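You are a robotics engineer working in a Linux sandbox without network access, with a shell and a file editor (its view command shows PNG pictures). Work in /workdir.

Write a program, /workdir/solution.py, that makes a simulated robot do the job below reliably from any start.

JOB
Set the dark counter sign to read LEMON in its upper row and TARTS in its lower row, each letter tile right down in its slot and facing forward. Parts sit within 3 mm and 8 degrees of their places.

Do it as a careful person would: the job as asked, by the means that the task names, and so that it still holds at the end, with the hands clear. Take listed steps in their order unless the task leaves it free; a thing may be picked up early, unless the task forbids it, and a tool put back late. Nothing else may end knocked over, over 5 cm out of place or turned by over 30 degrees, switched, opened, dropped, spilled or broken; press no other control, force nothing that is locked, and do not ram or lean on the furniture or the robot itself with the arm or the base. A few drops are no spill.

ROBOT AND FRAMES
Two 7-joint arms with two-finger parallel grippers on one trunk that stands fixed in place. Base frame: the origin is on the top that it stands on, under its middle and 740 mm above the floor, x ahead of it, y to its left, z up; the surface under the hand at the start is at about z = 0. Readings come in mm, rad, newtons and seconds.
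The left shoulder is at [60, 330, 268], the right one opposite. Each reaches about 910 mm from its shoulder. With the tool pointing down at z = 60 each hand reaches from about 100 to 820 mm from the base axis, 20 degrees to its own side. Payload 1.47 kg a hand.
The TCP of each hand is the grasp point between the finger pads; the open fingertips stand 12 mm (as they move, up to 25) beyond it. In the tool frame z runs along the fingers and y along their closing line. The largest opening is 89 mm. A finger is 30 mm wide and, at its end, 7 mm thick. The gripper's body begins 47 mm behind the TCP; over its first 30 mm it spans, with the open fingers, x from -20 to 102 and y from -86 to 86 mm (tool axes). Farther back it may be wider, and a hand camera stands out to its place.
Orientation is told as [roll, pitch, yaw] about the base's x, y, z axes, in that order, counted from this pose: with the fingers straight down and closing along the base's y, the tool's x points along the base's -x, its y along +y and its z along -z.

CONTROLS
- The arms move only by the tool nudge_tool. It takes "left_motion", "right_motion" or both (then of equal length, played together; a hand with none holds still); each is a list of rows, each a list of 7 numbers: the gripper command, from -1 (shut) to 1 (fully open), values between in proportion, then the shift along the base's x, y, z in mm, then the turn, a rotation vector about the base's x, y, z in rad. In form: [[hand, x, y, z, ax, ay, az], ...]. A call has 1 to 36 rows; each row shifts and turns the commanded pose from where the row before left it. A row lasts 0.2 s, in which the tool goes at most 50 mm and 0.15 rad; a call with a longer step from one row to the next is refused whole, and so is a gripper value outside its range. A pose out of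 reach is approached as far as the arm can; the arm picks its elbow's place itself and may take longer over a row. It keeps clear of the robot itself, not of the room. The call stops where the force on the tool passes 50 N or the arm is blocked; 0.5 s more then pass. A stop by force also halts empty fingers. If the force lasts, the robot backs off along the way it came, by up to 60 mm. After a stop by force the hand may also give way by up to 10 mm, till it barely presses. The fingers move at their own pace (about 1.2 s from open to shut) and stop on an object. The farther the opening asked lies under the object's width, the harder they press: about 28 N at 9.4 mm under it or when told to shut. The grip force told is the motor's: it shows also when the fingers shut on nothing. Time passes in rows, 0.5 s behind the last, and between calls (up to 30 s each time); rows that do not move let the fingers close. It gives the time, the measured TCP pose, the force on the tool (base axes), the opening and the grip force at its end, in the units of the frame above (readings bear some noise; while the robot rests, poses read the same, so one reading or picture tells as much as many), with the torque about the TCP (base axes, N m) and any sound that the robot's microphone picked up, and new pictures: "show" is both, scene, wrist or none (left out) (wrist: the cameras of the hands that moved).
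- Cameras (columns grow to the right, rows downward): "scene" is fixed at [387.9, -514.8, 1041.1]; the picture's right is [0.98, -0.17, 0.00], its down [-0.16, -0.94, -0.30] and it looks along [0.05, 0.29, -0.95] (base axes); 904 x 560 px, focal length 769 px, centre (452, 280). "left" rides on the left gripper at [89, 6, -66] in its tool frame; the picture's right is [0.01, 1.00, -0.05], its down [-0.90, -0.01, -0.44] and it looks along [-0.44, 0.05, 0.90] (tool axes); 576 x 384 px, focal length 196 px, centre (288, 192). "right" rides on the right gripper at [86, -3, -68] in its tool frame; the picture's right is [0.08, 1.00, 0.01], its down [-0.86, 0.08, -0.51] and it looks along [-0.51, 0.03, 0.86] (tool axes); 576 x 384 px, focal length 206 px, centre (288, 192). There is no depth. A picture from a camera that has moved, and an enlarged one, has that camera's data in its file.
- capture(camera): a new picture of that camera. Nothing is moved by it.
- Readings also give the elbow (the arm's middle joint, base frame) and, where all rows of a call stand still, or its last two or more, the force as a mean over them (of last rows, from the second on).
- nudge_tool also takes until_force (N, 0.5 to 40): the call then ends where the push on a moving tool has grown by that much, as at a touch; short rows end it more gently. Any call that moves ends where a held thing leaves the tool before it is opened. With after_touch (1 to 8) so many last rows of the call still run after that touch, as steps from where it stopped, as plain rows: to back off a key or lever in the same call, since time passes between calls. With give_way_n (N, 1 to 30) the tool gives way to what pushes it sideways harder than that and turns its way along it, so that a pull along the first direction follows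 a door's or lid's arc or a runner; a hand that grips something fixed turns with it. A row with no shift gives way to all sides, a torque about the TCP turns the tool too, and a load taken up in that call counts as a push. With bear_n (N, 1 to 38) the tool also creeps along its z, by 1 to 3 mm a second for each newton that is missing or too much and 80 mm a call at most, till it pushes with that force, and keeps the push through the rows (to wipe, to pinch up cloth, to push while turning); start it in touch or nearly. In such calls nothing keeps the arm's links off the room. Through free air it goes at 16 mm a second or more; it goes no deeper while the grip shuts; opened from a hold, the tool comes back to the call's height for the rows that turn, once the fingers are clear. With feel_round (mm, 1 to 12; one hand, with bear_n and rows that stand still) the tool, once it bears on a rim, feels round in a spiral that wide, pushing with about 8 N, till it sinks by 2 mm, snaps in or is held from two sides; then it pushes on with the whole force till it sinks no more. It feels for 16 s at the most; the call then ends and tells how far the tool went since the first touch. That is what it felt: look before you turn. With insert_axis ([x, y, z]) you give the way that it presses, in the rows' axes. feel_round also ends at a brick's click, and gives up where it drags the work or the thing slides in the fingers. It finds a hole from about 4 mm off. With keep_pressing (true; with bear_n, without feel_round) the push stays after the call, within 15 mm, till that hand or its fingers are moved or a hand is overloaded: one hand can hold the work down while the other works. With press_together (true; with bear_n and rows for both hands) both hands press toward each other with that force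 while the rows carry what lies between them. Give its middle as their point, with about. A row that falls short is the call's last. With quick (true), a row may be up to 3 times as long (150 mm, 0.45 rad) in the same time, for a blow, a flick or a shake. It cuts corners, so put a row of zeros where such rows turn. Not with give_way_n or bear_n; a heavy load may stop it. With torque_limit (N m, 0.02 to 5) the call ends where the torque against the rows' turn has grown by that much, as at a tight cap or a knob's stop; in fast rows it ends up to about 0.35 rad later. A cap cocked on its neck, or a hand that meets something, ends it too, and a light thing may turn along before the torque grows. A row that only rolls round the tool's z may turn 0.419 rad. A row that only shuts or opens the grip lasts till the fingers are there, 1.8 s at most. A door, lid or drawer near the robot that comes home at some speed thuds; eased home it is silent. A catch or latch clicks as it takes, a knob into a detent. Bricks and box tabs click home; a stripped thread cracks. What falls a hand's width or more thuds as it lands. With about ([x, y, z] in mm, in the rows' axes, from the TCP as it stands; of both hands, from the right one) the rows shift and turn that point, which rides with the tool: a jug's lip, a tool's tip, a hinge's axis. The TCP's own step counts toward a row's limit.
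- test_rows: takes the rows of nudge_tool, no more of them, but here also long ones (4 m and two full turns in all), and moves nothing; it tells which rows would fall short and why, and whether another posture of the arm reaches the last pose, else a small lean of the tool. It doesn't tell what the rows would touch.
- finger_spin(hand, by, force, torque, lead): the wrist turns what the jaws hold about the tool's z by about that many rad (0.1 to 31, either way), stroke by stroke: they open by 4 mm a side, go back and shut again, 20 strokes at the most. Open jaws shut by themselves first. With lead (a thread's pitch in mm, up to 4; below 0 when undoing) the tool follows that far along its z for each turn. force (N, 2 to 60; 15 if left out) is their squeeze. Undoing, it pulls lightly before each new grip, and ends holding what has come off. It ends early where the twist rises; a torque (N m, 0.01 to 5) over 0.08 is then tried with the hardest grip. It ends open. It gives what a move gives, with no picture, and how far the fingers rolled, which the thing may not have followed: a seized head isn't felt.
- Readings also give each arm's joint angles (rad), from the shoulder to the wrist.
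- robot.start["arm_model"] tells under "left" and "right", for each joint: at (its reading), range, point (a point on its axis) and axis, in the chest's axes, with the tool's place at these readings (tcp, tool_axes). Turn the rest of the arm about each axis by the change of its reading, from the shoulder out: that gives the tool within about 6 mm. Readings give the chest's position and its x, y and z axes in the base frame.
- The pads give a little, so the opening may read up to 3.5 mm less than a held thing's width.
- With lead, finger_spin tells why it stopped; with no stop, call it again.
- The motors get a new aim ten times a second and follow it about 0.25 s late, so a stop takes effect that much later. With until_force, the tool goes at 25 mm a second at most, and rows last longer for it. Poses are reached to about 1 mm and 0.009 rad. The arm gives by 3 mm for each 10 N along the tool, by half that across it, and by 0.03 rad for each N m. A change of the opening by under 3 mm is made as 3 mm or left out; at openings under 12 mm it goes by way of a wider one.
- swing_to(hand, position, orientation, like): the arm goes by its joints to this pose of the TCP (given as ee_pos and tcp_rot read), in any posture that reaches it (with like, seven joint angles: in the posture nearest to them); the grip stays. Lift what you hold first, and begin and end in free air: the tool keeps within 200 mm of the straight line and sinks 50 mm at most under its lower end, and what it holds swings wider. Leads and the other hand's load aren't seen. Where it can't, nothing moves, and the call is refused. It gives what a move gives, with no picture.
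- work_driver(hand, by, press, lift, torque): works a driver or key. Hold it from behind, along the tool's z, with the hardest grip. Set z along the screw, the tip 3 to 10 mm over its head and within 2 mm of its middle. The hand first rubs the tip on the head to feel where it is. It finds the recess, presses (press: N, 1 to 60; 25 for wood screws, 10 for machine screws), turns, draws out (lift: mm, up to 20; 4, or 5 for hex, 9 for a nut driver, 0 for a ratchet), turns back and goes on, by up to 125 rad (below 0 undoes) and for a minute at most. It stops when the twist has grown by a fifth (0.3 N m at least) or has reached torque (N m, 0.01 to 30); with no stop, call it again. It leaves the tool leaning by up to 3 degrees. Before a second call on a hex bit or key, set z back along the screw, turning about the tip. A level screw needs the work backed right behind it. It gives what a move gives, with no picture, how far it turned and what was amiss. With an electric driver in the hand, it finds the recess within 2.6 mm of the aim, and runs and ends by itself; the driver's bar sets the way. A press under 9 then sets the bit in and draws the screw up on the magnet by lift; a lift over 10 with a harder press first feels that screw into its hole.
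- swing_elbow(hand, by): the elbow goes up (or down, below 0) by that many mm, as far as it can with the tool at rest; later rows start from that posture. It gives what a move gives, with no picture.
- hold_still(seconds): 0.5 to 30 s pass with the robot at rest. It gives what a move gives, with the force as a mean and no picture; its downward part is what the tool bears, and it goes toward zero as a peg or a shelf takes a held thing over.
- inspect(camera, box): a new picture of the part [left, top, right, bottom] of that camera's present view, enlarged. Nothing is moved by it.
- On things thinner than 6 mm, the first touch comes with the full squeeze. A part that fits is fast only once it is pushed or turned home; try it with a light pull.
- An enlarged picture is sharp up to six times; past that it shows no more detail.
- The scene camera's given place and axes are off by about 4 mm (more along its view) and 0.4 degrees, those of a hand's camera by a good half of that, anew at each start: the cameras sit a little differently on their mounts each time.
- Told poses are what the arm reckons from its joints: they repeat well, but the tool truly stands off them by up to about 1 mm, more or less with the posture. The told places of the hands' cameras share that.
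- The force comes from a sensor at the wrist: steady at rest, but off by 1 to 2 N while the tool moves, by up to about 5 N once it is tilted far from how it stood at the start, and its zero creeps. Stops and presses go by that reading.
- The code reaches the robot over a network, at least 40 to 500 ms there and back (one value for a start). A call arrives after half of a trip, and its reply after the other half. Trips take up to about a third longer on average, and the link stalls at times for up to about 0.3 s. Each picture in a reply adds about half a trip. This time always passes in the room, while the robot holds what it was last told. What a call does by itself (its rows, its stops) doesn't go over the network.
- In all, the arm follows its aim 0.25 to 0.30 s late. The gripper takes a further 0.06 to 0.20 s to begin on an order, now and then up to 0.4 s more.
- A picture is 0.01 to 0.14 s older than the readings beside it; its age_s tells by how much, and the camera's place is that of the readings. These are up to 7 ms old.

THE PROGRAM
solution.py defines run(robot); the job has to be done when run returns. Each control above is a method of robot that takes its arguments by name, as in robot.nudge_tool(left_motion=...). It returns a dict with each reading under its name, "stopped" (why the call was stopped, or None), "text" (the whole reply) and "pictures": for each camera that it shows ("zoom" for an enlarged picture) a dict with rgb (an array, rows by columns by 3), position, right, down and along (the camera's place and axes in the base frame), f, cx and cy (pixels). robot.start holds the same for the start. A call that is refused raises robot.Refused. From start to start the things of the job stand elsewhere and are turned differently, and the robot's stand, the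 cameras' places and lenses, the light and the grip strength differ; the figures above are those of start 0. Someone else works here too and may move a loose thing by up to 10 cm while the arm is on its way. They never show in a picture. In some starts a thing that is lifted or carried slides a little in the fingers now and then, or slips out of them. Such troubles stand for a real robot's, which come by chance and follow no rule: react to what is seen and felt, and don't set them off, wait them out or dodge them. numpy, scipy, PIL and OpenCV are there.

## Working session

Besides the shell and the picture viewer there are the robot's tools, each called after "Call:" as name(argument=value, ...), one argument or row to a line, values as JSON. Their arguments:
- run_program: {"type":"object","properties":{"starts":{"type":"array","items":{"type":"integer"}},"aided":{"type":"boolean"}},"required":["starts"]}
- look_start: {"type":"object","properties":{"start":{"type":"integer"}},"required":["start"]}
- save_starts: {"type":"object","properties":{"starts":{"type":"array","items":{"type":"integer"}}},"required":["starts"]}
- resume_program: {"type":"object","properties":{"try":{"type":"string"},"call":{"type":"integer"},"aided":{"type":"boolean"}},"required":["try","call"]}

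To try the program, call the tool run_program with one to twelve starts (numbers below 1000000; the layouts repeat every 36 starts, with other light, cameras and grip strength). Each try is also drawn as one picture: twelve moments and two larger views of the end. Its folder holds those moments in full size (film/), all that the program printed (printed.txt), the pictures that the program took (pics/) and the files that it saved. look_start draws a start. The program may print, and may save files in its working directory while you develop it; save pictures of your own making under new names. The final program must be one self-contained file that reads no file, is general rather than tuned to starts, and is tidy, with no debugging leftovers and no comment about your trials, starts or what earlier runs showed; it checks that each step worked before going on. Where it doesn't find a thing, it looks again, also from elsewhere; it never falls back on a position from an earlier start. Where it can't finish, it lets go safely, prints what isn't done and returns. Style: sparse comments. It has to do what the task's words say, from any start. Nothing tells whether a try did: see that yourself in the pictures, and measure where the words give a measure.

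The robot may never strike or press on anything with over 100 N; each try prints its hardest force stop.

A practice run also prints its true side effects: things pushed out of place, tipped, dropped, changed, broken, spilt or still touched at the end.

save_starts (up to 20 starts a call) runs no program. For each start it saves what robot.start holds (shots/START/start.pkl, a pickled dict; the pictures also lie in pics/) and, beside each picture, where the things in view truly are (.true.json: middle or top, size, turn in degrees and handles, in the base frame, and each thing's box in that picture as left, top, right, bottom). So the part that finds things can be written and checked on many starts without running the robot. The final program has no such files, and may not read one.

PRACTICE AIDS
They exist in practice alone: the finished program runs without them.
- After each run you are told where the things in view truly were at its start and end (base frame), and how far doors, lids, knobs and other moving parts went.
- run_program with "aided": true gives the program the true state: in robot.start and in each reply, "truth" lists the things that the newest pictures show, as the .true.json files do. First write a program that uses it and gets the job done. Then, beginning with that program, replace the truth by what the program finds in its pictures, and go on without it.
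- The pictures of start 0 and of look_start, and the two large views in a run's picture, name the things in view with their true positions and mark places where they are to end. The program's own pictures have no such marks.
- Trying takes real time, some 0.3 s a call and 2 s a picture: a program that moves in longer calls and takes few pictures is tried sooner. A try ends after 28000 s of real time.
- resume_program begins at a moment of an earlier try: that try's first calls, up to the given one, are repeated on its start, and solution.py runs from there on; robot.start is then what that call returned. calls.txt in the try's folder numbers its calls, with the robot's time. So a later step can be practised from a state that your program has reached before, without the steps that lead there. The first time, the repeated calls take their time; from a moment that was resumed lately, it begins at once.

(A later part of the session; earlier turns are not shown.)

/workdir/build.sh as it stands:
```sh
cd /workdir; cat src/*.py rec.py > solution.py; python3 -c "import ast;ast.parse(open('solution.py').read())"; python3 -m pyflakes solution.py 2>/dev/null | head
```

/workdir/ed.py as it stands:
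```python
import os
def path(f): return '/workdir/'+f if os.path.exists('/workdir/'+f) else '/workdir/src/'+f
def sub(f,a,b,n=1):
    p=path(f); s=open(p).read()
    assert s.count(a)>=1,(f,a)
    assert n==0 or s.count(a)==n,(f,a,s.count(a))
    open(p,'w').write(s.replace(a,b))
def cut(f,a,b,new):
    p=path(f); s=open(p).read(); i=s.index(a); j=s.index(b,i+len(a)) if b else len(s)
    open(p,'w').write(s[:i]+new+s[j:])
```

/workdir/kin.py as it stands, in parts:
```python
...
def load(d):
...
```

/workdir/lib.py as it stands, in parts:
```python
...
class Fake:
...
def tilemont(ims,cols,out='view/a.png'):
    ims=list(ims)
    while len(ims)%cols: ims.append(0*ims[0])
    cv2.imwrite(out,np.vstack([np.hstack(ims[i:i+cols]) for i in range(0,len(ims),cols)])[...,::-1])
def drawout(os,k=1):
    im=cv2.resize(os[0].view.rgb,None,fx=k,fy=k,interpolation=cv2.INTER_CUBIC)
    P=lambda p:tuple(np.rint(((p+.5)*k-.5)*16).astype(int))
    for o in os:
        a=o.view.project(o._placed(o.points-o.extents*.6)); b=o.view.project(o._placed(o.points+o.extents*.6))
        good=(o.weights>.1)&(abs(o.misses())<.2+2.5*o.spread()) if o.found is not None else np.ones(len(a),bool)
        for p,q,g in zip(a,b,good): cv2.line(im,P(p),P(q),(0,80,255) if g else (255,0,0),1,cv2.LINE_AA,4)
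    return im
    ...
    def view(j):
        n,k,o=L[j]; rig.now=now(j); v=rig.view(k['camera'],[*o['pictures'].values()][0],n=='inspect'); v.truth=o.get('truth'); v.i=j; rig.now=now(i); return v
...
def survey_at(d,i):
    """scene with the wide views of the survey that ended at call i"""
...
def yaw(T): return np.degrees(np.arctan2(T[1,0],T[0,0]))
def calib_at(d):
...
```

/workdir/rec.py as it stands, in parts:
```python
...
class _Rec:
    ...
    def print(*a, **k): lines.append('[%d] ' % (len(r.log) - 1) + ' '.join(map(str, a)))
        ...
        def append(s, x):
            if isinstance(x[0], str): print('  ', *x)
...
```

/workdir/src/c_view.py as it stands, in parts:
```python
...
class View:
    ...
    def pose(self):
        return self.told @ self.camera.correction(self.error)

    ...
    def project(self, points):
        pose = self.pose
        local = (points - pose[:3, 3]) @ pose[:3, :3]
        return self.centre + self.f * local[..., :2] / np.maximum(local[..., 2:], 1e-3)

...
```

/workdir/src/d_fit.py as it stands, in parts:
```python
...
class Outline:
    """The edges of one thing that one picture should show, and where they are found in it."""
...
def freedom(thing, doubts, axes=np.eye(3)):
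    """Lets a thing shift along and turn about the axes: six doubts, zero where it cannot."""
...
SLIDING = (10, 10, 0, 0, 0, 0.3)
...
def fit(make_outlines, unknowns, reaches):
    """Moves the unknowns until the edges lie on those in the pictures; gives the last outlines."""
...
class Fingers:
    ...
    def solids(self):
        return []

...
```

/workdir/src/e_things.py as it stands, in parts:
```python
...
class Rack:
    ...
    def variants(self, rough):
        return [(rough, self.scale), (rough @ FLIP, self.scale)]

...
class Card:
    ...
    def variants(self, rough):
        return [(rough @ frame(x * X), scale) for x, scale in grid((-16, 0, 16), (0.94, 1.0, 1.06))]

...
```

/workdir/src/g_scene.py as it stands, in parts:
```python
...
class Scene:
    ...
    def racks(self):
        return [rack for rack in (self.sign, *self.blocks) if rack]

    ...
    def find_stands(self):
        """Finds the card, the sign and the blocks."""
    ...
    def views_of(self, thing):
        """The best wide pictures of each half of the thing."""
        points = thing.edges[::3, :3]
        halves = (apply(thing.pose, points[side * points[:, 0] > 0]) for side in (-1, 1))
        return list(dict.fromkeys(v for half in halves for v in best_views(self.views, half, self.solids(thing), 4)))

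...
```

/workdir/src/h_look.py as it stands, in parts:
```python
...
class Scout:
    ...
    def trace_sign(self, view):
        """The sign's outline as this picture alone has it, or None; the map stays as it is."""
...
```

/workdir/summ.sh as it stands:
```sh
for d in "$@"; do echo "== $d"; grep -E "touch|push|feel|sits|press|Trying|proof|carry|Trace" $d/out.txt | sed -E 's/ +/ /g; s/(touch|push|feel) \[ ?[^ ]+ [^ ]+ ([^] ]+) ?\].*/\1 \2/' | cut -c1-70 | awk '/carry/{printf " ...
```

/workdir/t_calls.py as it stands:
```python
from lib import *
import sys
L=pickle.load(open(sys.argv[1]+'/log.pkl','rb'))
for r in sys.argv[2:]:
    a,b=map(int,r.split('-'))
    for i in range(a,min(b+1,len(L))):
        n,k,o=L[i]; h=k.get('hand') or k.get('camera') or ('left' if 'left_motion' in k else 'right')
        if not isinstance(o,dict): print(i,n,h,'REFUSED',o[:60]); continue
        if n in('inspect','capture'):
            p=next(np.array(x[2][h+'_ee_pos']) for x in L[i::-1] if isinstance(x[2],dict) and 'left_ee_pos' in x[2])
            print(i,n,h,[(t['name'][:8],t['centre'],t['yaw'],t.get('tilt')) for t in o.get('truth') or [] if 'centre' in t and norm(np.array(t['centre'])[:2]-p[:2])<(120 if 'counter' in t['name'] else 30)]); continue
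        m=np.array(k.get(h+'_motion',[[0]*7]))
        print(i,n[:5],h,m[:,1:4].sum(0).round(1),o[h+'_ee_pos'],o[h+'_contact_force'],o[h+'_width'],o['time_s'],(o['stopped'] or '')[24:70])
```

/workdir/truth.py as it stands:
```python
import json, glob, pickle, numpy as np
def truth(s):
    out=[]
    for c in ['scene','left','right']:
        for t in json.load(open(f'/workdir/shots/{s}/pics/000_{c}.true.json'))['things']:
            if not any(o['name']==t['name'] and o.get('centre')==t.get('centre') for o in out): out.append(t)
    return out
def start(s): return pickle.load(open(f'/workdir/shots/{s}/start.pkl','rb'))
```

Call:
run_program(
  starts=[7,11,20,12,13,14],
  aided=true,
)

```text
start 7: the program ran to its end; ended at 1174 s after 634 calls; force stops 0; side effects: none; picture: runs/027_start7/film.png
truly, at the start (base frame, mm): counter sign middle [322.0, -113.0, 20.0], turned 15.0 degrees; letter t tile middle [461.0, -447.0, 21.0], turned -91.0 degrees; letter a tile middle [491.0, -319.0, 33.0], turned 158.0 degrees; letter r tile middle [145.0, 84.0, 61.0], turned 123.0 degrees; letter t tile middle [77.0, 91.0, 33.0], turned -57.0 degrees; letter s tile middle [95.0, 157.0, 61.0], turned 123.0 degrees; letter l tile middle [553.0, -290.0, 61.0], turned 158.0 degrees; letter e tile middle [451.0, -301.0, 33.0], turned 158.0 degrees; letter m tile middle [52.0, 127.0, 33.0], turned -55.0 degrees; letter o tile middle [472.0, -254.0, 61.0], turned 156.0 degrees; letter n tile middle [163.0, -29.0, 21.0], turned 156.0 degrees; letter p tile middle [512.0, -272.0, 61.0], turned -24.0 degrees; letter u tile middle [593.0, -307.0, 61.0], turned -24.0 degrees; letter block middle [521.0, -306.0, 20.0], turned -24.0 degrees; letter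 h tile middle [170.0, 47.0, 61.0], turned -55.0 degrees; letter c tile middle [120.0, 120.0, 61.0], turned -55.0 degrees
truly, at the end (base frame, mm): counter sign middle [324.0, -115.0, 20.0], turned 14.0 degrees; letter t tile middle [244.0, -159.0, 33.0], turned 14.0 degrees; letter a tile middle [287.0, -148.0, 33.0], turned 14.0 degrees; letter r tile middle [330.0, -138.0, 33.0], turned 14.0 degrees; letter t tile middle [373.0, -127.0, 33.0], turned 14.0 degrees; letter s tile middle [416.0, -117.0, 33.0], turned 14.0 degrees; letter l tile middle [232.0, -108.0, 61.0], turned 14.0 degrees; letter e tile middle [275.0, -98.0, 61.0], turned 14.0 degrees; letter m tile middle [318.0, -87.0, 61.0], turned 14.0 degrees; letter o tile middle [361.0, -76.0, 61.0], turned 14.0 degrees; letter n tile middle [404.0, -66.0, 61.0], turned 14.0 degrees; letter p tile middle [512.0, -272.0, 61.0], turned -24.0 degrees; letter block middle [521.0, -306.0, 20.0], turned -24.0 degrees; letter u tile middle [593.0, -307.0, 61.0], turned -24.0 degrees
[87] Trying again: the pictures of the sign do not agree
[159] surveyed 14 306.3
[318] Trying again: the tile seems to have slid in the fingers
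[634] The sign reads LEMON TARTS.
[634] calls 635 pics 170 real 1165 cpu 203 MB 437

start 11: the program ran to its end; ended at 1028 s after 554 calls; force stops 0; side effects: none; picture: runs/027_start11/film.png
truly, at the start (base frame, mm): counter sign middle [361.0, -19.0, 18.0], turned 157.0 degrees; letter t tile middle [525.0, -393.0, 19.0], turned 134.0 degrees; letter a tile middle [63.0, 177.0, 59.0], turned 156.0 degrees; letter r tile middle [571.0, -222.0, 59.0], turned 131.0 degrees; letter t tile middle [515.0, -155.0, 59.0], turned 130.0 degrees; letter s tile middle [416.0, -282.0, 19.0], turned 102.0 degrees; letter l tile middle [42.0, 131.0, 31.0], turned 156.0 degrees; letter e tile middle [143.0, 142.0, 59.0], turned 156.0 degrees; letter m tile middle [82.0, 113.0, 31.0], turned -23.0 degrees; letter o tile middle [504.0, -222.0, 31.0], turned -49.0 degrees; letter n tile middle [174.0, -53.0, 19.0], turned 145.0 degrees; letter p tile middle [543.0, -188.0, 59.0], turned -49.0 degrees; letter block middle [536.0, -223.0, 18.0], turned -49.0 degrees; letter h tile middle [183.0, 124.0, 59.0], turned -24.0 degrees; letter u tile middle [600.0, -255.0, 59.0], turned -49.0 degrees; sign card middle [675.0, -80.0, 84.0], turned -41.0 degrees
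truly, at the end (base frame, mm): counter sign middle [364.0, -21.0, 18.0], turned 157.0 degrees; letter t tile middle [454.0, -34.0, 31.0], turned 156.0 degrees; letter a tile middle [414.0, -16.0, 31.0], turned 156.0 degrees; letter r tile middle [374.0, 1.0, 31.0], turned 157.0 degrees; letter t tile middle [334.0, 18.0, 31.0], turned 156.0 degrees; letter s tile middle [293.0, 36.0, 31.0], turned 157.0 degrees; letter l tile middle [433.0, -81.0, 59.0], turned 157.0 degrees; letter e tile middle [393.0, -63.0, 59.0], turned 157.0 degrees; letter m tile middle [353.0, -46.0, 59.0], turned 156.0 degrees; letter o tile middle [313.0, -29.0, 59.0], turned 156.0 degrees; letter n tile middle [273.0, -11.0, 59.0], turned 156.0 degrees; letter h tile middle [183.0, 124.0, 59.0], turned -24.0 degrees; letter p tile middle [543.0, -188.0, 59.0], turned -49.0 degrees; letter c tile middle [103.0, 159.0, 59.0], turned -24.0 degrees; letter block middle [536.0, -223.0, 18.0], turned -49.0 degrees; letter block middle [112.0, 125.0, 18.0], turned -24.0 degrees
[72] surveyed 14 137.0
[554] The sign reads LEMON TARTS.
[554] calls 555 pics 130 real 1014 cpu 135 MB 398

start 20: the program ran to its end; ended at 886 s after 496 calls; force stops 0; side effects: none; picture: runs/027_start20/film.png
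truly, at the start (base frame, mm): counter sign middle [259.0, -187.0, 24.0], turned -42.0 degrees; letter t tile middle [121.0, -545.0, 25.0], turned 58.0 degrees; letter a tile middle [169.0, 55.0, 36.0], turned -85.0 degrees; letter r tile middle [216.0, 102.0, 64.0], turned -85.0 degrees; letter t tile middle [154.0, -474.0, 25.0], turned 134.0 degrees; letter s tile middle [89.0, -412.0, 25.0], turned -26.0 degrees; letter l tile middle [111.0, 186.0, 25.0], turned -172.0 degrees; letter e tile middle [257.0, -410.0, 64.0], turned 103.0 degrees; letter m tile middle [276.0, -494.0, 64.0], turned 103.0 degrees; letter o tile middle [222.0, 16.0, 64.0], turned 95.0 degrees; letter n tile middle [176.0, -31.0, 36.0], turned 95.0 degrees; letter u tile middle [285.0, -536.0, 64.0], turned -77.0 degrees; letter h tile middle [226.0, -27.0, 64.0], turned -85.0 degrees; letter block middle [244.0, -479.0, 24.0], turned -77.0 degrees; letter c tile middle [219.0, 59.0, 64.0], turned -85.0 degrees; letter p tile middle [266.0, -452.0, 64.0], turned -77.0 degrees
truly, at the end (base frame, mm): counter sign middle [258.0, -187.0, 24.0], turned -43.0 degrees; letter t tile middle [273.0, -233.0, 36.0], turned -43.0 degrees; letter a tile middle [211.0, -174.0, 37.0], turned -42.0 degrees; letter r tile middle [242.0, -204.0, 36.0], turned -44.0 degrees; letter t tile middle [179.0, -145.0, 36.0], turned -43.0 degrees; letter s tile middle [304.0, -263.0, 36.0], turned -43.0 degrees; letter l tile middle [214.0, -108.0, 64.0], turned -44.0 degrees; letter e tile middle [245.0, -137.0, 64.0], turned -44.0 degrees; letter m tile middle [277.0, -167.0, 64.0], turned -43.0 degrees; letter o tile middle [308.0, -197.0, 64.0], turned -43.0 degrees; letter n tile middle [339.0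, -226.0, 64.0], turned -44.0 degrees; lid middle [408.0, 301.0, 157.0], turned -130.0 degrees; letter h tile middle [226.0, -26.0, 64.0], turned -85.0 degrees; letter c tile middle [219.0, 59.0, 64.0], turned -85.0 degrees; letter block middle [194.0, 36.0, 24.0], turned -85.0 degrees; glass storage jar middle [408.0, 301.0, 76.0], turned -130.0 degrees
[76] surveyed 14 129.4
[496] The sign reads LEMON TARTS.
[496] calls 497 pics 137 real 923 cpu 144 MB 407

start 12: the program ran to its end; ended at 1050 s after 519 calls; force stops 0; side effects: none; picture: runs/027_start12/film.png
truly, at the start (base frame, mm): counter sign middle [292.0, -29.0, 25.0], turned -174.0 degrees; letter t tile middle [465.0, -364.0, 26.0], turned 64.0 degrees; letter a tile middle [81.0, 112.0, 37.0], turned -51.0 degrees; letter r tile middle [135.0, 45.0, 37.0], turned 128.0 degrees; letter t tile middle [412.0, -261.0, 26.0], turned 142.0 degrees; letter s tile middle [338.0, -191.0, 26.0], turned -73.0 degrees; letter l tile middle [27.0, 184.0, 26.0], turned 40.0 degrees; letter e tile middle [550.0, -107.0, 65.0], turned 146.0 degrees; letter m tile middle [94.0, 176.0, 65.0], turned -51.0 degrees; letter o tile middle [480.0, -58.0, 65.0], turned 145.0 degrees; letter n tile middle [147.0, 110.0, 65.0], turned 129.0 degrees; letter p tile middle [515.0, -82.0, 65.0], turned -35.0 degrees; letter u tile middle [585.0, -131.0, 65.0], turned -35.0 degrees; letter block middle [517.0, -117.0, 25.0], turned -35.0 degrees; letter h tile middle [174.0, 77.0, 65.0], turned -51.0 degrees; letter c tile middle [120.0, 143.0, 65.0], turned -51.0 degrees
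truly, at the end (base frame, mm): counter sign middle [286.0, -22.0, 25.0], turned -175.0 degrees; letter t tile middle [369.0, 9.0, 37.0], turned -174.0 degrees; letter a tile middle [327.0, 5.0, 37.0], turned -175.0 degrees; letter r tile middle [285.0, 1.0, 37.0], turned -175.0 degrees; letter t tile middle [242.0, -3.0, 37.0], turned -175.0 degrees; letter s tile middle [200.0, -7.0, 37.0], turned -175.0 degrees; letter l tile middle [374.0, -41.0, 65.0], turned -174.0 degrees; letter e tile middle [332.0, -45.0, 65.0], turned -175.0 degrees; letter m tile middle [289.0, -48.0, 65.0], turned -175.0 degrees; letter o tile middle [247.0, -53.0, 65.0], turned -174.0 degrees; letter n tile middle [204.0, -56.0, 65.0], turned -175.0 degrees; letter h tile middle [174.0, 76.0, 65.0], turned -51.0 degrees; letter c tile middle [120.0, 143.0, 65.0], turned -51.0 degrees; letter block middle [113.0, 109.0, 25.0], turned -51.0 degrees; lid middle [208.0, 503.0, 162.0], turned -74.0 degrees; letter p tile middle [515.0, -82.0, 65.0], turned -35.0 degrees
[63] surveyed 14 123.6
[519] The sign reads LEMON TARTS.
[519] calls 520 pics 127 real 1032 cpu 129 MB 390

start 13: the program ran to its end; ended at 884 s after 527 calls; force stops 0; side effects: none; picture: runs/027_start13/film.png
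truly, at the start (base frame, mm): counter sign middle [481.0, -84.0, 21.0], turned 64.0 degrees; letter t tile middle [216.0, -493.0, 22.0], turned -96.0 degrees; letter a tile middle [362.0, 250.0, 34.0], turned 68.0 degrees; letter r tile middle [332.0, -356.0, 62.0], turned 86.0 degrees; letter t tile middle [181.0, -306.0, 22.0], turned -97.0 degrees; letter s tile middle [193.0, -244.0, 22.0], turned -86.0 degrees; letter l tile middle [410.0, 232.0, 62.0], turned 68.0 degrees; letter e tile middle [377.0, 150.0, 62.0], turned 68.0 degrees; letter m tile middle [345.0, 210.0, 34.0], turned 68.0 degrees; letter o tile middle [339.0, -269.0, 62.0], turned 86.0 degrees; letter n tile middle [284.0, 28.0, 22.0], turned 33.0 degrees; letter c tile middle [393.0, 191.0, 62.0], turned -112.0 degrees; letter h tile middle [361.0, 109.0, 62.0], turned -112.0 degrees; letter block middle [360.0, 180.0, 21.0], turned -112.0 degrees; letter p tile middle [335.0, -313.0, 62.0], turned -94.0 degrees; letter block middle [306.0, -332.0, 21.0], turned -94.0 degrees
truly, at the end (base frame, mm): counter sign middle [482.0, -79.0, 21.0], turned 64.0 degrees; letter t tile middle [464.0, -169.0, 34.0], turned 65.0 degrees; letter a tile middle [483.0, -130.0, 34.0], turned 63.0 degrees; letter r tile middle [503.0, -90.0, 34.0], turned 64.0 degrees; letter t tile middle [522.0, -51.0, 34.0], turned 64.0 degrees; letter s tile middle [542.0, -11.0, 34.0], turned 64.0 degrees; letter l tile middle [417.0, -146.0, 62.0], turned 64.0 degrees; letter e tile middle [437.0, -107.0, 62.0], turned 64.0 degrees; letter m tile middle [456.0, -67.0, 63.0], turned 64.0 degrees; letter o tile middle [476.0, -28.0, 63.0], turned 64.0 degrees; letter n tile middle [496.0, 11.0, 62.0], turned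 64.0 degrees; letter h tile middle [361.0, 109.0, 62.0], turned -111.0 degrees; sign card middle [506.0, -435.0, 94.0], turned -108.0 degrees; letter c tile middle [393.0, 191.0, 62.0], turned -111.0 degrees; letter p tile middle [335.0, -312.0, 62.0], turned -94.0 degrees; letter u tile middle [329.0, -400.0, 62.0], turned -94.0 degrees
[60] surveyed 14 113.2
[527] The sign reads LEMON TARTS.
[527] calls 528 pics 137 real 947 cpu 139 MB 408

start 14: the program ran to its end; ended at 826 s after 448 calls; force stops 0; side effects: none; picture: runs/027_start14/film.png
truly, at the start (base frame, mm): counter sign middle [451.0, 42.0, 23.0], turned -62.0 degrees; letter t tile middle [182.0, -231.0, 2.0], turned 34.0 degrees; letter a tile middle [318.0, -291.0, 67.0], turned -136.0 degrees; letter r tile middle [415.0, 368.0, 37.0], turned 80.0 degrees; letter t tile middle [197.0, -152.0, 24.0], turned 135.0 degrees; letter s tile middle [258.0, -31.0, 24.0], turned -120.0 degrees; letter l tile middle [385.0, -225.0, 67.0], turned 44.0 degrees; letter e tile middle [406.0, 322.0, 37.0], turned -101.0 degrees; letter m tile middle [469.0, 358.0, 67.0], turned 79.0 degrees; letter o tile middle [452.0, 265.0, 67.0], turned 80.0 degrees; letter n tile middle [272.0, 175.0, 24.0], turned -78.0 degrees; letter p tile middle [351.0, -258.0, 67.0], turned -136.0 degrees; sign card middle [612.0, -220.0, 95.0], turned -111.0 degrees; letter block middle [314.0, -253.0, 23.0], turned -136.0 degrees; letter u tile middle [284.0, -323.0, 67.0], turned -136.0 degrees; letter h tile middle [443.0, 219.0, 67.0], turned -101.0 degrees
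truly, at the end (base frame, mm): counter sign middle [451.0, 42.0, 23.0], turned -62.0 degrees; letter t tile middle [384.0, 113.0, 37.0], turned -61.0 degrees; letter a tile middle [407.0, 71.0, 37.0], turned -61.0 degrees; letter r tile middle [429.0, 30.0, 37.0], turned -61.0 degrees; letter t tile middle [451.0, -11.0, 37.0], turned -62.0 degrees; letter s tile middle [474.0, -53.0, 37.0], turned -62.0 degrees; letter l tile middle [433.0, 139.0, 67.0], turned -62.0 degrees; letter e tile middle [455.0, 97.0, 67.0], turned -61.0 degrees; letter m tile middle [478.0, 56.0, 67.0], turned -62.0 degrees; letter o tile middle [500.0, 15.0, 67.0], turned -62.0 degrees; letter n tile middle [522.0, -27.0, 67.0], turned -62.0 degrees; letter p tile middle [351.0, -258.0, 67.0], turned -136.0 degrees; letter h tile middle [443.0, 219.0, 67.0], turned -101.0 degrees; letter u tile middle [284.0, -323.0, 67.0], turned -136.0 degrees; letter block middle [314.0, -253.0, 23.0], turned -136.0 degrees; letter c tile middle [460.0, 312.0, 67.0], turned -101.0 degrees
[66] surveyed 14 130.4
[448] The sign reads LEMON TARTS.
[448] calls 449 pics 126 real 854 cpu 118 MB 390
```

```bash
cd /workdir && ls runs/027_start12 runs/027_start12/film | head -30; sh summ.sh runs/027_start{7,12,13} | cut -c1-200; grep -h calibrated runs/027*/out.txt
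```

```text
runs/027_start12:
calls.txt
film
film.png
log.pkl
out.txt
pics
printed.txt
solution.py
states.pkl

runs/027_start12/film:
00_0s.png
01_37s.png
02_61s.png
03_105s.png
04_188s.png
05_237s.png
06_345s.png
07_439s.png
08_604s.png
09_830s.png
10_922s.png
11_1050s.png
== runs/027_start7
 ! the pictures of the sign do not agree
[185]S touch 7.8 push -0.6 sits 3.64 1.2 2.9
[223]T touch 10.7 push 6.8 press 0.2
[269]R touch 8.1 push 0.7 sits 3.67 1.2 1.1
[300]T ! the tile seems to have slid in the fingers touch 8.3 push 1.1 sits 3.47 0.8 0.6
[336]A touch 9.9 push 1.6 press 0.3
[390]M touch 10.2 push 9.3 feel 4.3 press 0.2
[450]L touch 9.6 push 1.3 sits 3.57 1.2 1.1
[482]N touch 9.6 push 9.4 feel 5.4 press -0.2
[540]O touch 8.2 push 4.9 press -0.1
[590]E touch 8.7 push -0.2 sits 3.6 0.0 0.6 proofread STRTAMLNOE
== runs/027_start12

[87]A touch 9.3 push 1.2 sits 3.61 1.0 1.1
[120]S touch 7.9 push 4.3 press 0.1
[166]T touch 9. push 8.7 feel 4.6 press 0.3
[217]T touch 7.3 push -0.6 sits 3.54 0.5 1.1
[245]L touch 8.4 push 7.4 feel 3.2 press 0.0
[303]R touch 8.4 push 0. sits 3.63 0.8 2.3
[332]M touch 8.1 push 5.5 press -0.1
[381]N touch 8.1 push 3.2 press -0.0
[434]E touch 8.1 push 4.1 press 0.2
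[476]O touch 8.2 push 0.4 sits 3.5 0.0 1.1 proofread ASTTLRMNEO
== runs/027_start13

[92]T touch 9.4 push 5.7 press -0.2
[144]T touch 8.6 push 6.3 feel 2.2 sits 3.75 2.5 1.1 press 0.3
[198]S touch 7.8 push 3.1 press 0.5
[245]A touch 8.6 push 6.8 feel 3.2 press 0.0
[297]R touch 8.9 push 0.3 sits 3.63 1.0 1.1
[329]M touch 8. push -0.4 sits 3.55 0.2 0.0
[363]O touch 8. push -0.7 sits 3.67 0.0 2.3
[393]L touch 8.5 push 2.8 press 0.8
[440]E touch 8.3 push 4.8 press 0.2
[487]N touch 7.8 push -0.4 sits 3.67 0.5 0.6 proofread TTSARMOLEN
[72] calibrated [0.98 1.   1.   1.   0.98 1.   1.   1.   1.   0.97 1.   1.  ] [361.4 -18.7  -8. ] 229.5 [0.3 0.4 0.5 0.4 0.4 0.6]
[63] calibrated [0.98 0.98 0.99 0.97 0.94 0.9  0.94 1.   1.   0.97 1.   1.  ] [291.6 -29.3  -0.9] 223.3 [0.4 0.3 0.5 0.6 0.7 0.5]
[60] calibrated [1.   1.   0.97 0.98 0.98 1.   1.   1.   1.   1.   1.   1.  ] [481.1 -84.1  -5.6] 231.0 [0.3 0.9 0.3 0.1 0.7 0.7]
[66] calibrated [1.   1.   0.98 0.95 0.89 0.98 1.   1.   1.   1.   1.   1.  ] [451.2  41.9  -4.1] 246.3 [0.3 0.6 0.9 0.8 0.2 0.4]
[76] calibrated [1.   0.97 0.89 0.92 0.88 0.95 0.97 1.   1.   1.   1.   1.  ] [ 259.3 -187.2   -1.8] 226.1 [0.1 0.3 0.3 0.3 0.4 0.4]
[85] calibrated [1.   1.   1.   0.97 1.   1.  ] [ 322.  -115.9   -5. ] 231.4 []
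[159] calibrated [0.94 0.92 1.   0.91 0.96 0.95 1.   1.   1.   0.97 1.   1.  ] [ 321.8 -113.5   -6.7] 232.6 [1.  0.5 0.5 0.6 0.3 0.2]
```

```bash
cd /workdir && export OMP_NUM_THREADS=1 OPENBLAS_NUM_THREADS=1; cat > /tmp/a.py <<'E'
exec(open('lib.py').read())
d='runs/027_start7'
st,sc,rig,views,fingers,t=calib_at(d)
print(yaw(sc.sign.pose),sc.sign.pose[:3,3],t['yaw'],sc.scale,sc.level)
st,sc,rig=survey_at(d,70); sc.measured=False
print(len(sc.views))
sc.find_stands()
for r in sc.racks(): print(yaw(r.pose),r.pose[:3,3],r.scale,r.score,r.matches)
vs=sc.views_of(sc.sign)
os=fit(lambda:[Outline(v,sc.sign,sc.solids(sc.sign)) for v in vs],[freedom(sc.sign,SLIDING)],(2,))
ims=[]
for o in os:
    im=drawout([o],3); c=(o.view.project(sc.sign.pose[None,:3,3]+25*Z)[0]*3).astype(int); ims.append(cv2.warpAffine(im,np.float32([[1,0,225-c[0]],[0,1,200-c[1]]]),(450,400)))
tilemont(ims[:6],3)
E
python3 /tmp/a.py
```

```text
-164.685040105572 [ 321.99 -115.95   -5.  ] 15.0 0.97 -5.0
20
15.454448193313505 [ 321.79 -113.71   -5.  ] 0.9484768730066513 1.2725265436149953 [np.float64(0.6592797783933518), np.float64(0.5924908424908425)]
-23.885621787070164 [ 520.5  -307.23   -5.  ] 0.9600874258612665 1.2052966660598738 [np.float64(0.7375366568914956), np.float64(0.5052005943536404)]
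-54.98688016138957 [110.3   84.76  -5.  ] 0.9662046633288023 1.1176543653757067 [np.float64(0.7197062423500612), np.float64(0.41204819277108434)]
```

View /workdir/view/a.png

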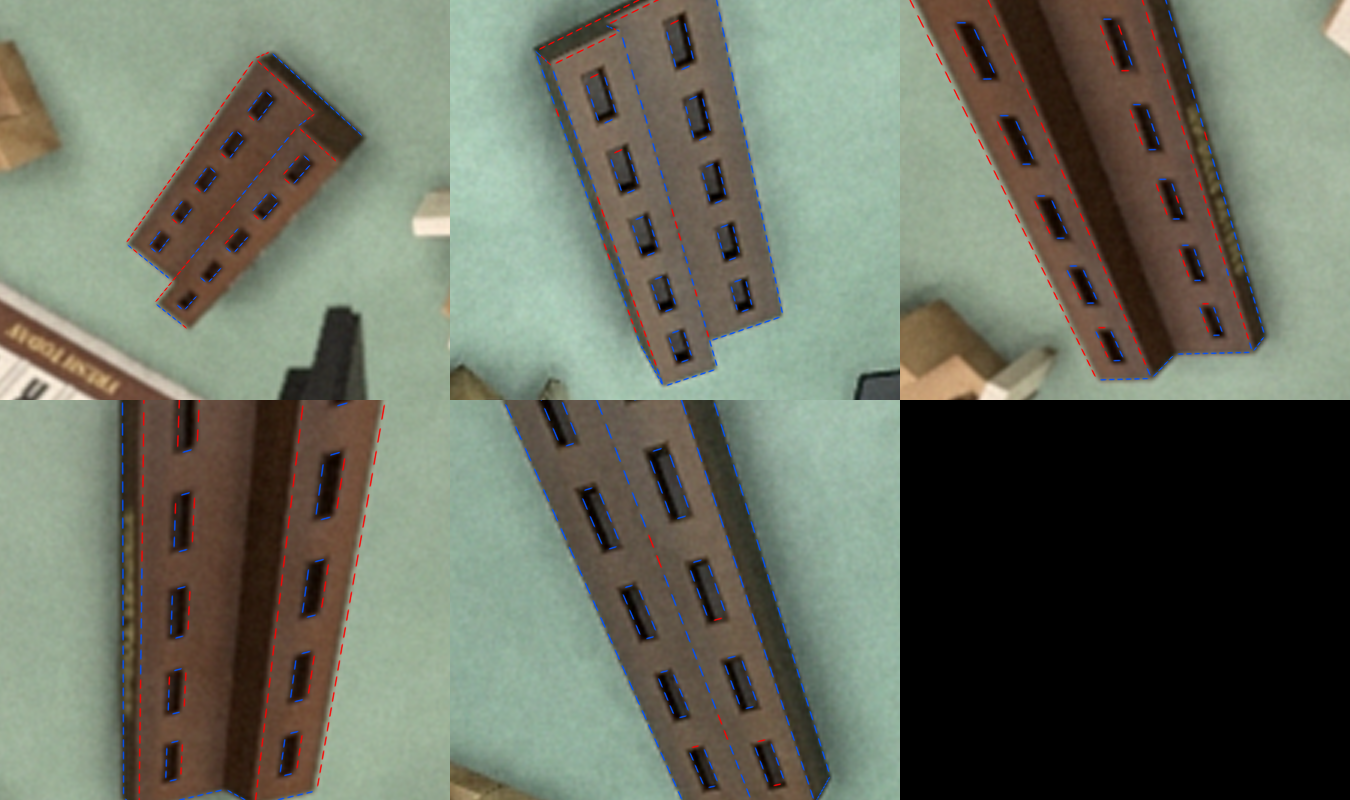

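```bash
cd /workdir && export OMP_NUM_THREADS=1 OPENBLAS_NUM_THREADS=1; PYTHONPATH=. python3 -c "
from ed import *
sub('src/h_look.py','''        traced = [outline for view in views if (outline := self.trace_sign(view))]
''','''        for sign.pose, _ in sign.variants(sign.pose):
            traced = [outline for view in views if (outline := self.trace_sign(view))]
            if len(traced) >= 3:
                break
''')"; sh build.sh; cat > t_move.py <<'E'
import pickle,sys,numpy as np,re
for d in sys.argv[1:]:
    L=pickle.load(open(d+'/log.pkl','rb')); last=None; out=[]
    for i,(n,k,o) in enumerate(L):
        for t in (o.get('truth') or []) if isinstance(o,dict) else []:
            if t['name']=='counter sign' and 'centre' in t:
                p=np.array([*t['centre'][:2],t['yaw']])
                if last is not None and np.abs(p-last).max()>1: out.append('%d-%d %s'%(j,i,p-last))
                last,j=p,i
    print(d,*out)
E
python3 t_move.py runs/027* runs/024_start{3,8,10}
```

```text
runs/027_start11 347-348 [2. 1. 0.] 352-353 [-1. -2.  0.]
runs/027_start12 190-191 [-4.  1. -1.] 276-277 [-1.  5.  0.]
runs/027_start13 168-169 [0. 3. 0.]
runs/027_start14
runs/027_start20 270-271 [-3.  0. -1.] 276-277 [1. 2. 0.]
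runs/027_start7 422-423 [ 1. -2.  0.] 509-510 [-1.  3. -1.]
runs/024_start3 371-372 [-3.  0.  0.]
runs/024_start8 204-205 [ 0. -4.  1.] 208-209 [-2. -2. -1.] 263-264 [-3.  2.  0.] 268-269 [-2. -2.  0.] 291-292 [4. 3. 0.] 296-297 [4. 4. 0.]
runs/024_start10 453-454 [-3.  0.  0.]
```

```bash
cd /workdir && export OMP_NUM_THREADS=1 OPENBLAS_NUM_THREADS=1; python3 t_calls.py runs/027_start12 182-200 268-285 | cut -c1-150; python3 - <<'E'
import pickle
L=pickle.load(open('/workdir/runs/027_start12/log.pkl','rb'))
for i in (191,277): print(L[i][2]['stopped'])
E
```

```text
182 inspect right [('counter ', [292.0, -29.0, 25.0], -174.0, 0), ('letter t', [374.0, 2.0, 62.0], -174.0, 1)]
183 inspect right [('counter ', [292.0, -29.0, 25.0], -174.0, 0), ('letter t', [374.0, 2.0, 62.0], -174.0, 1)]
184 nudge right [-0.1  0.1 -9.8] [372.7, 1.9, 81.0] [-0.6, -0.2, 0.2] 12.9 388.8 
185 nudge right [  0.   0. -18.] [373.3, 2.1, 73.9] [-0.5, -0.2, 1.0] 12.9 391.3 hand): the force on the tool changed by as muc
186 nudge right [ 0.   0.  -2.4] [373.2, 2.6, 73.9] [-1.6, -1.6, 5.1] 12.9 392.6 
187 nudge right [ 0.1 -0.4 -2.4] [373.2, 2.4, 73.8] [-2.7, -2.6, 11.8] 12.9 394.0 
188 nudge right [ 0.1 -0.2 -2.4] [373.1, 2.6, 73.7] [-3.5, -4.8, 16.4] 12.9 395.3 
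189 nudge right [ 0.2 -0.4  0. ] [373.1, 2.5, 73.7] [-2.9, -3.0, 15.8] 12.9 396.4 
190 nudge right [-0.3  1.   7. ] [373.3, 2.0, 73.6] [0.3, 0.9, 0.5] 12.9 397.6 
191 nudge right [0. 0. 0.] [369.1, 3.4, 69.5] [-1.1, -5.5, 10.9] 12.9 414.9 
192 nudge right [ 0.   0.  -2.4] [369.1, 3.8, 69.2] [-2.3, -5.5, 14.8] 12.9 416.2 
193 nudge right [ 0.  -0.3 -2.4] [369.2, 3.8, 68.7] [-2.8, -6.3, 18.7] 12.9 417.6 
194 nudge right [-0.1 -0.3  0. ] [369.2, 3.8, 68.6] [-2.8, -6.4, 17.9] 12.9 418.7 
195 nudge right [0.1 0.6 9.1] [368.8, 3.3, 68.6] [1.1, 0.1, -1.5] 12.9 419.8 
196 nudge right [0. 0. 0.] [368.1, 3.9, 69.8] [-0.8, -0.1, 0.5] 22.8 421.4 
197 nudge right [ 0.  0. 10.] [368.5, 4.0, 80.1] [-0.5, -0.2, 0.3] 22.8 422.9 
198 nudge right [  4.2  -2.2 111.8] [372.3, 1.5, 191.7] [-0.9, -0.1, 0.1] 22.8 425.4 
199 swing right [0 0 0] [372.7, 2.1, 246.9] [-0.5, 0.3, 0.4] 22.8 427.0 
200 swing right [0 0 0] [495.3, -420.6, 200.4] [-0.8, 0.2, 0.4] 22.8 430.0 
268 inspect right [('counter ', [287.0, -28.0, 25.0], -175.0, 0), ('letter l', [375.0, -46.0, 90.0], -175.0, 0)]
269 nudge right [ 0.3 -0.  -9.9] [374.5, -46.3, 109.6] [-0.8, -0.1, 0.6] 12.9 575.0 
270 nudge right [  0.   0. -18.] [374.2, -46.6, 102.8] [-1.1, -0.2, 0.9] 12.9 577.5 hand): the force on the tool changed by as muc
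271 nudge right [ 0.   0.  -2.4] [374.4, -46.4, 103.0] [-3.0, -1.4, 4.9] 12.9 578.8 
272 nudge right [-0.2 -0.2 -2.4] [374.2, -45.8, 102.2] [-4.3, -1.8, 8.2] 12.9 580.1 
273 nudge right [ 0.  -0.6 -2.4] [374.2, -45.8, 102.1] [-5.3, -2.6, 12.7] 12.9 581.5 
274 nudge right [ 0.  -0.6 -2.4] [374.2, -45.8, 101.9] [-7.3, -2.8, 18.1] 12.9 582.8 
275 nudge right [ 0.  -0.6  0. ] [374.2, -45.9, 101.8] [-7.4, -2.8, 18.4] 12.9 583.9 
276 nudge right [0.2 2.1 8.6] [374.0, -46.7, 101.8] [-1.1, 1.0, -0.2] 12.9 585.1 
277 nudge right [0. 0. 0.] [373.1, -42.5, 97.6] [-4.8, -2.1, 8.4] 12.9 602.6 
278 nudge right [ 0.   0.  -2.4] [373.3, -42.4, 97.5] [-4.6, -2.5, 12.2] 12.9 603.9 
279 nudge right [-0.2 -0.1 -2.4] [373.6, -42.2, 97.1] [-6.6, -4.3, 17.5] 12.9 605.3 
280 nudge right [-0.4 -0.2  0. ] [373.6, -42.1, 97.0] [-6.8, -4.0, 17.5] 12.9 606.4 
281 nudge right [0.6 0.3 8.5] [373.5, -42.6, 97.0] [-0.3, 0.3, -1.3] 12.9 607.5 
282 nudge right [0. 0. 0.] [373.4, -42.6, 98.0] [-1.0, 0.1, 0.8] 22.8 609.1 
283 nudge right [ 0.  0. 10.] [373.5, -42.7, 108.4] [-0.7, 0.2, 0.6] 22.8 610.6 
284 nudge right [ 0.7 -3.6 85. ] [373.9, -46.4, 193.1] [-1.0, 0.0, 0.7] 22.8 612.9 
285 swing right [0 0 0] [403.5, -329.1, 357.8] [-0.8, -0.1, 0.6] 22.8 616.4 
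None
None
```

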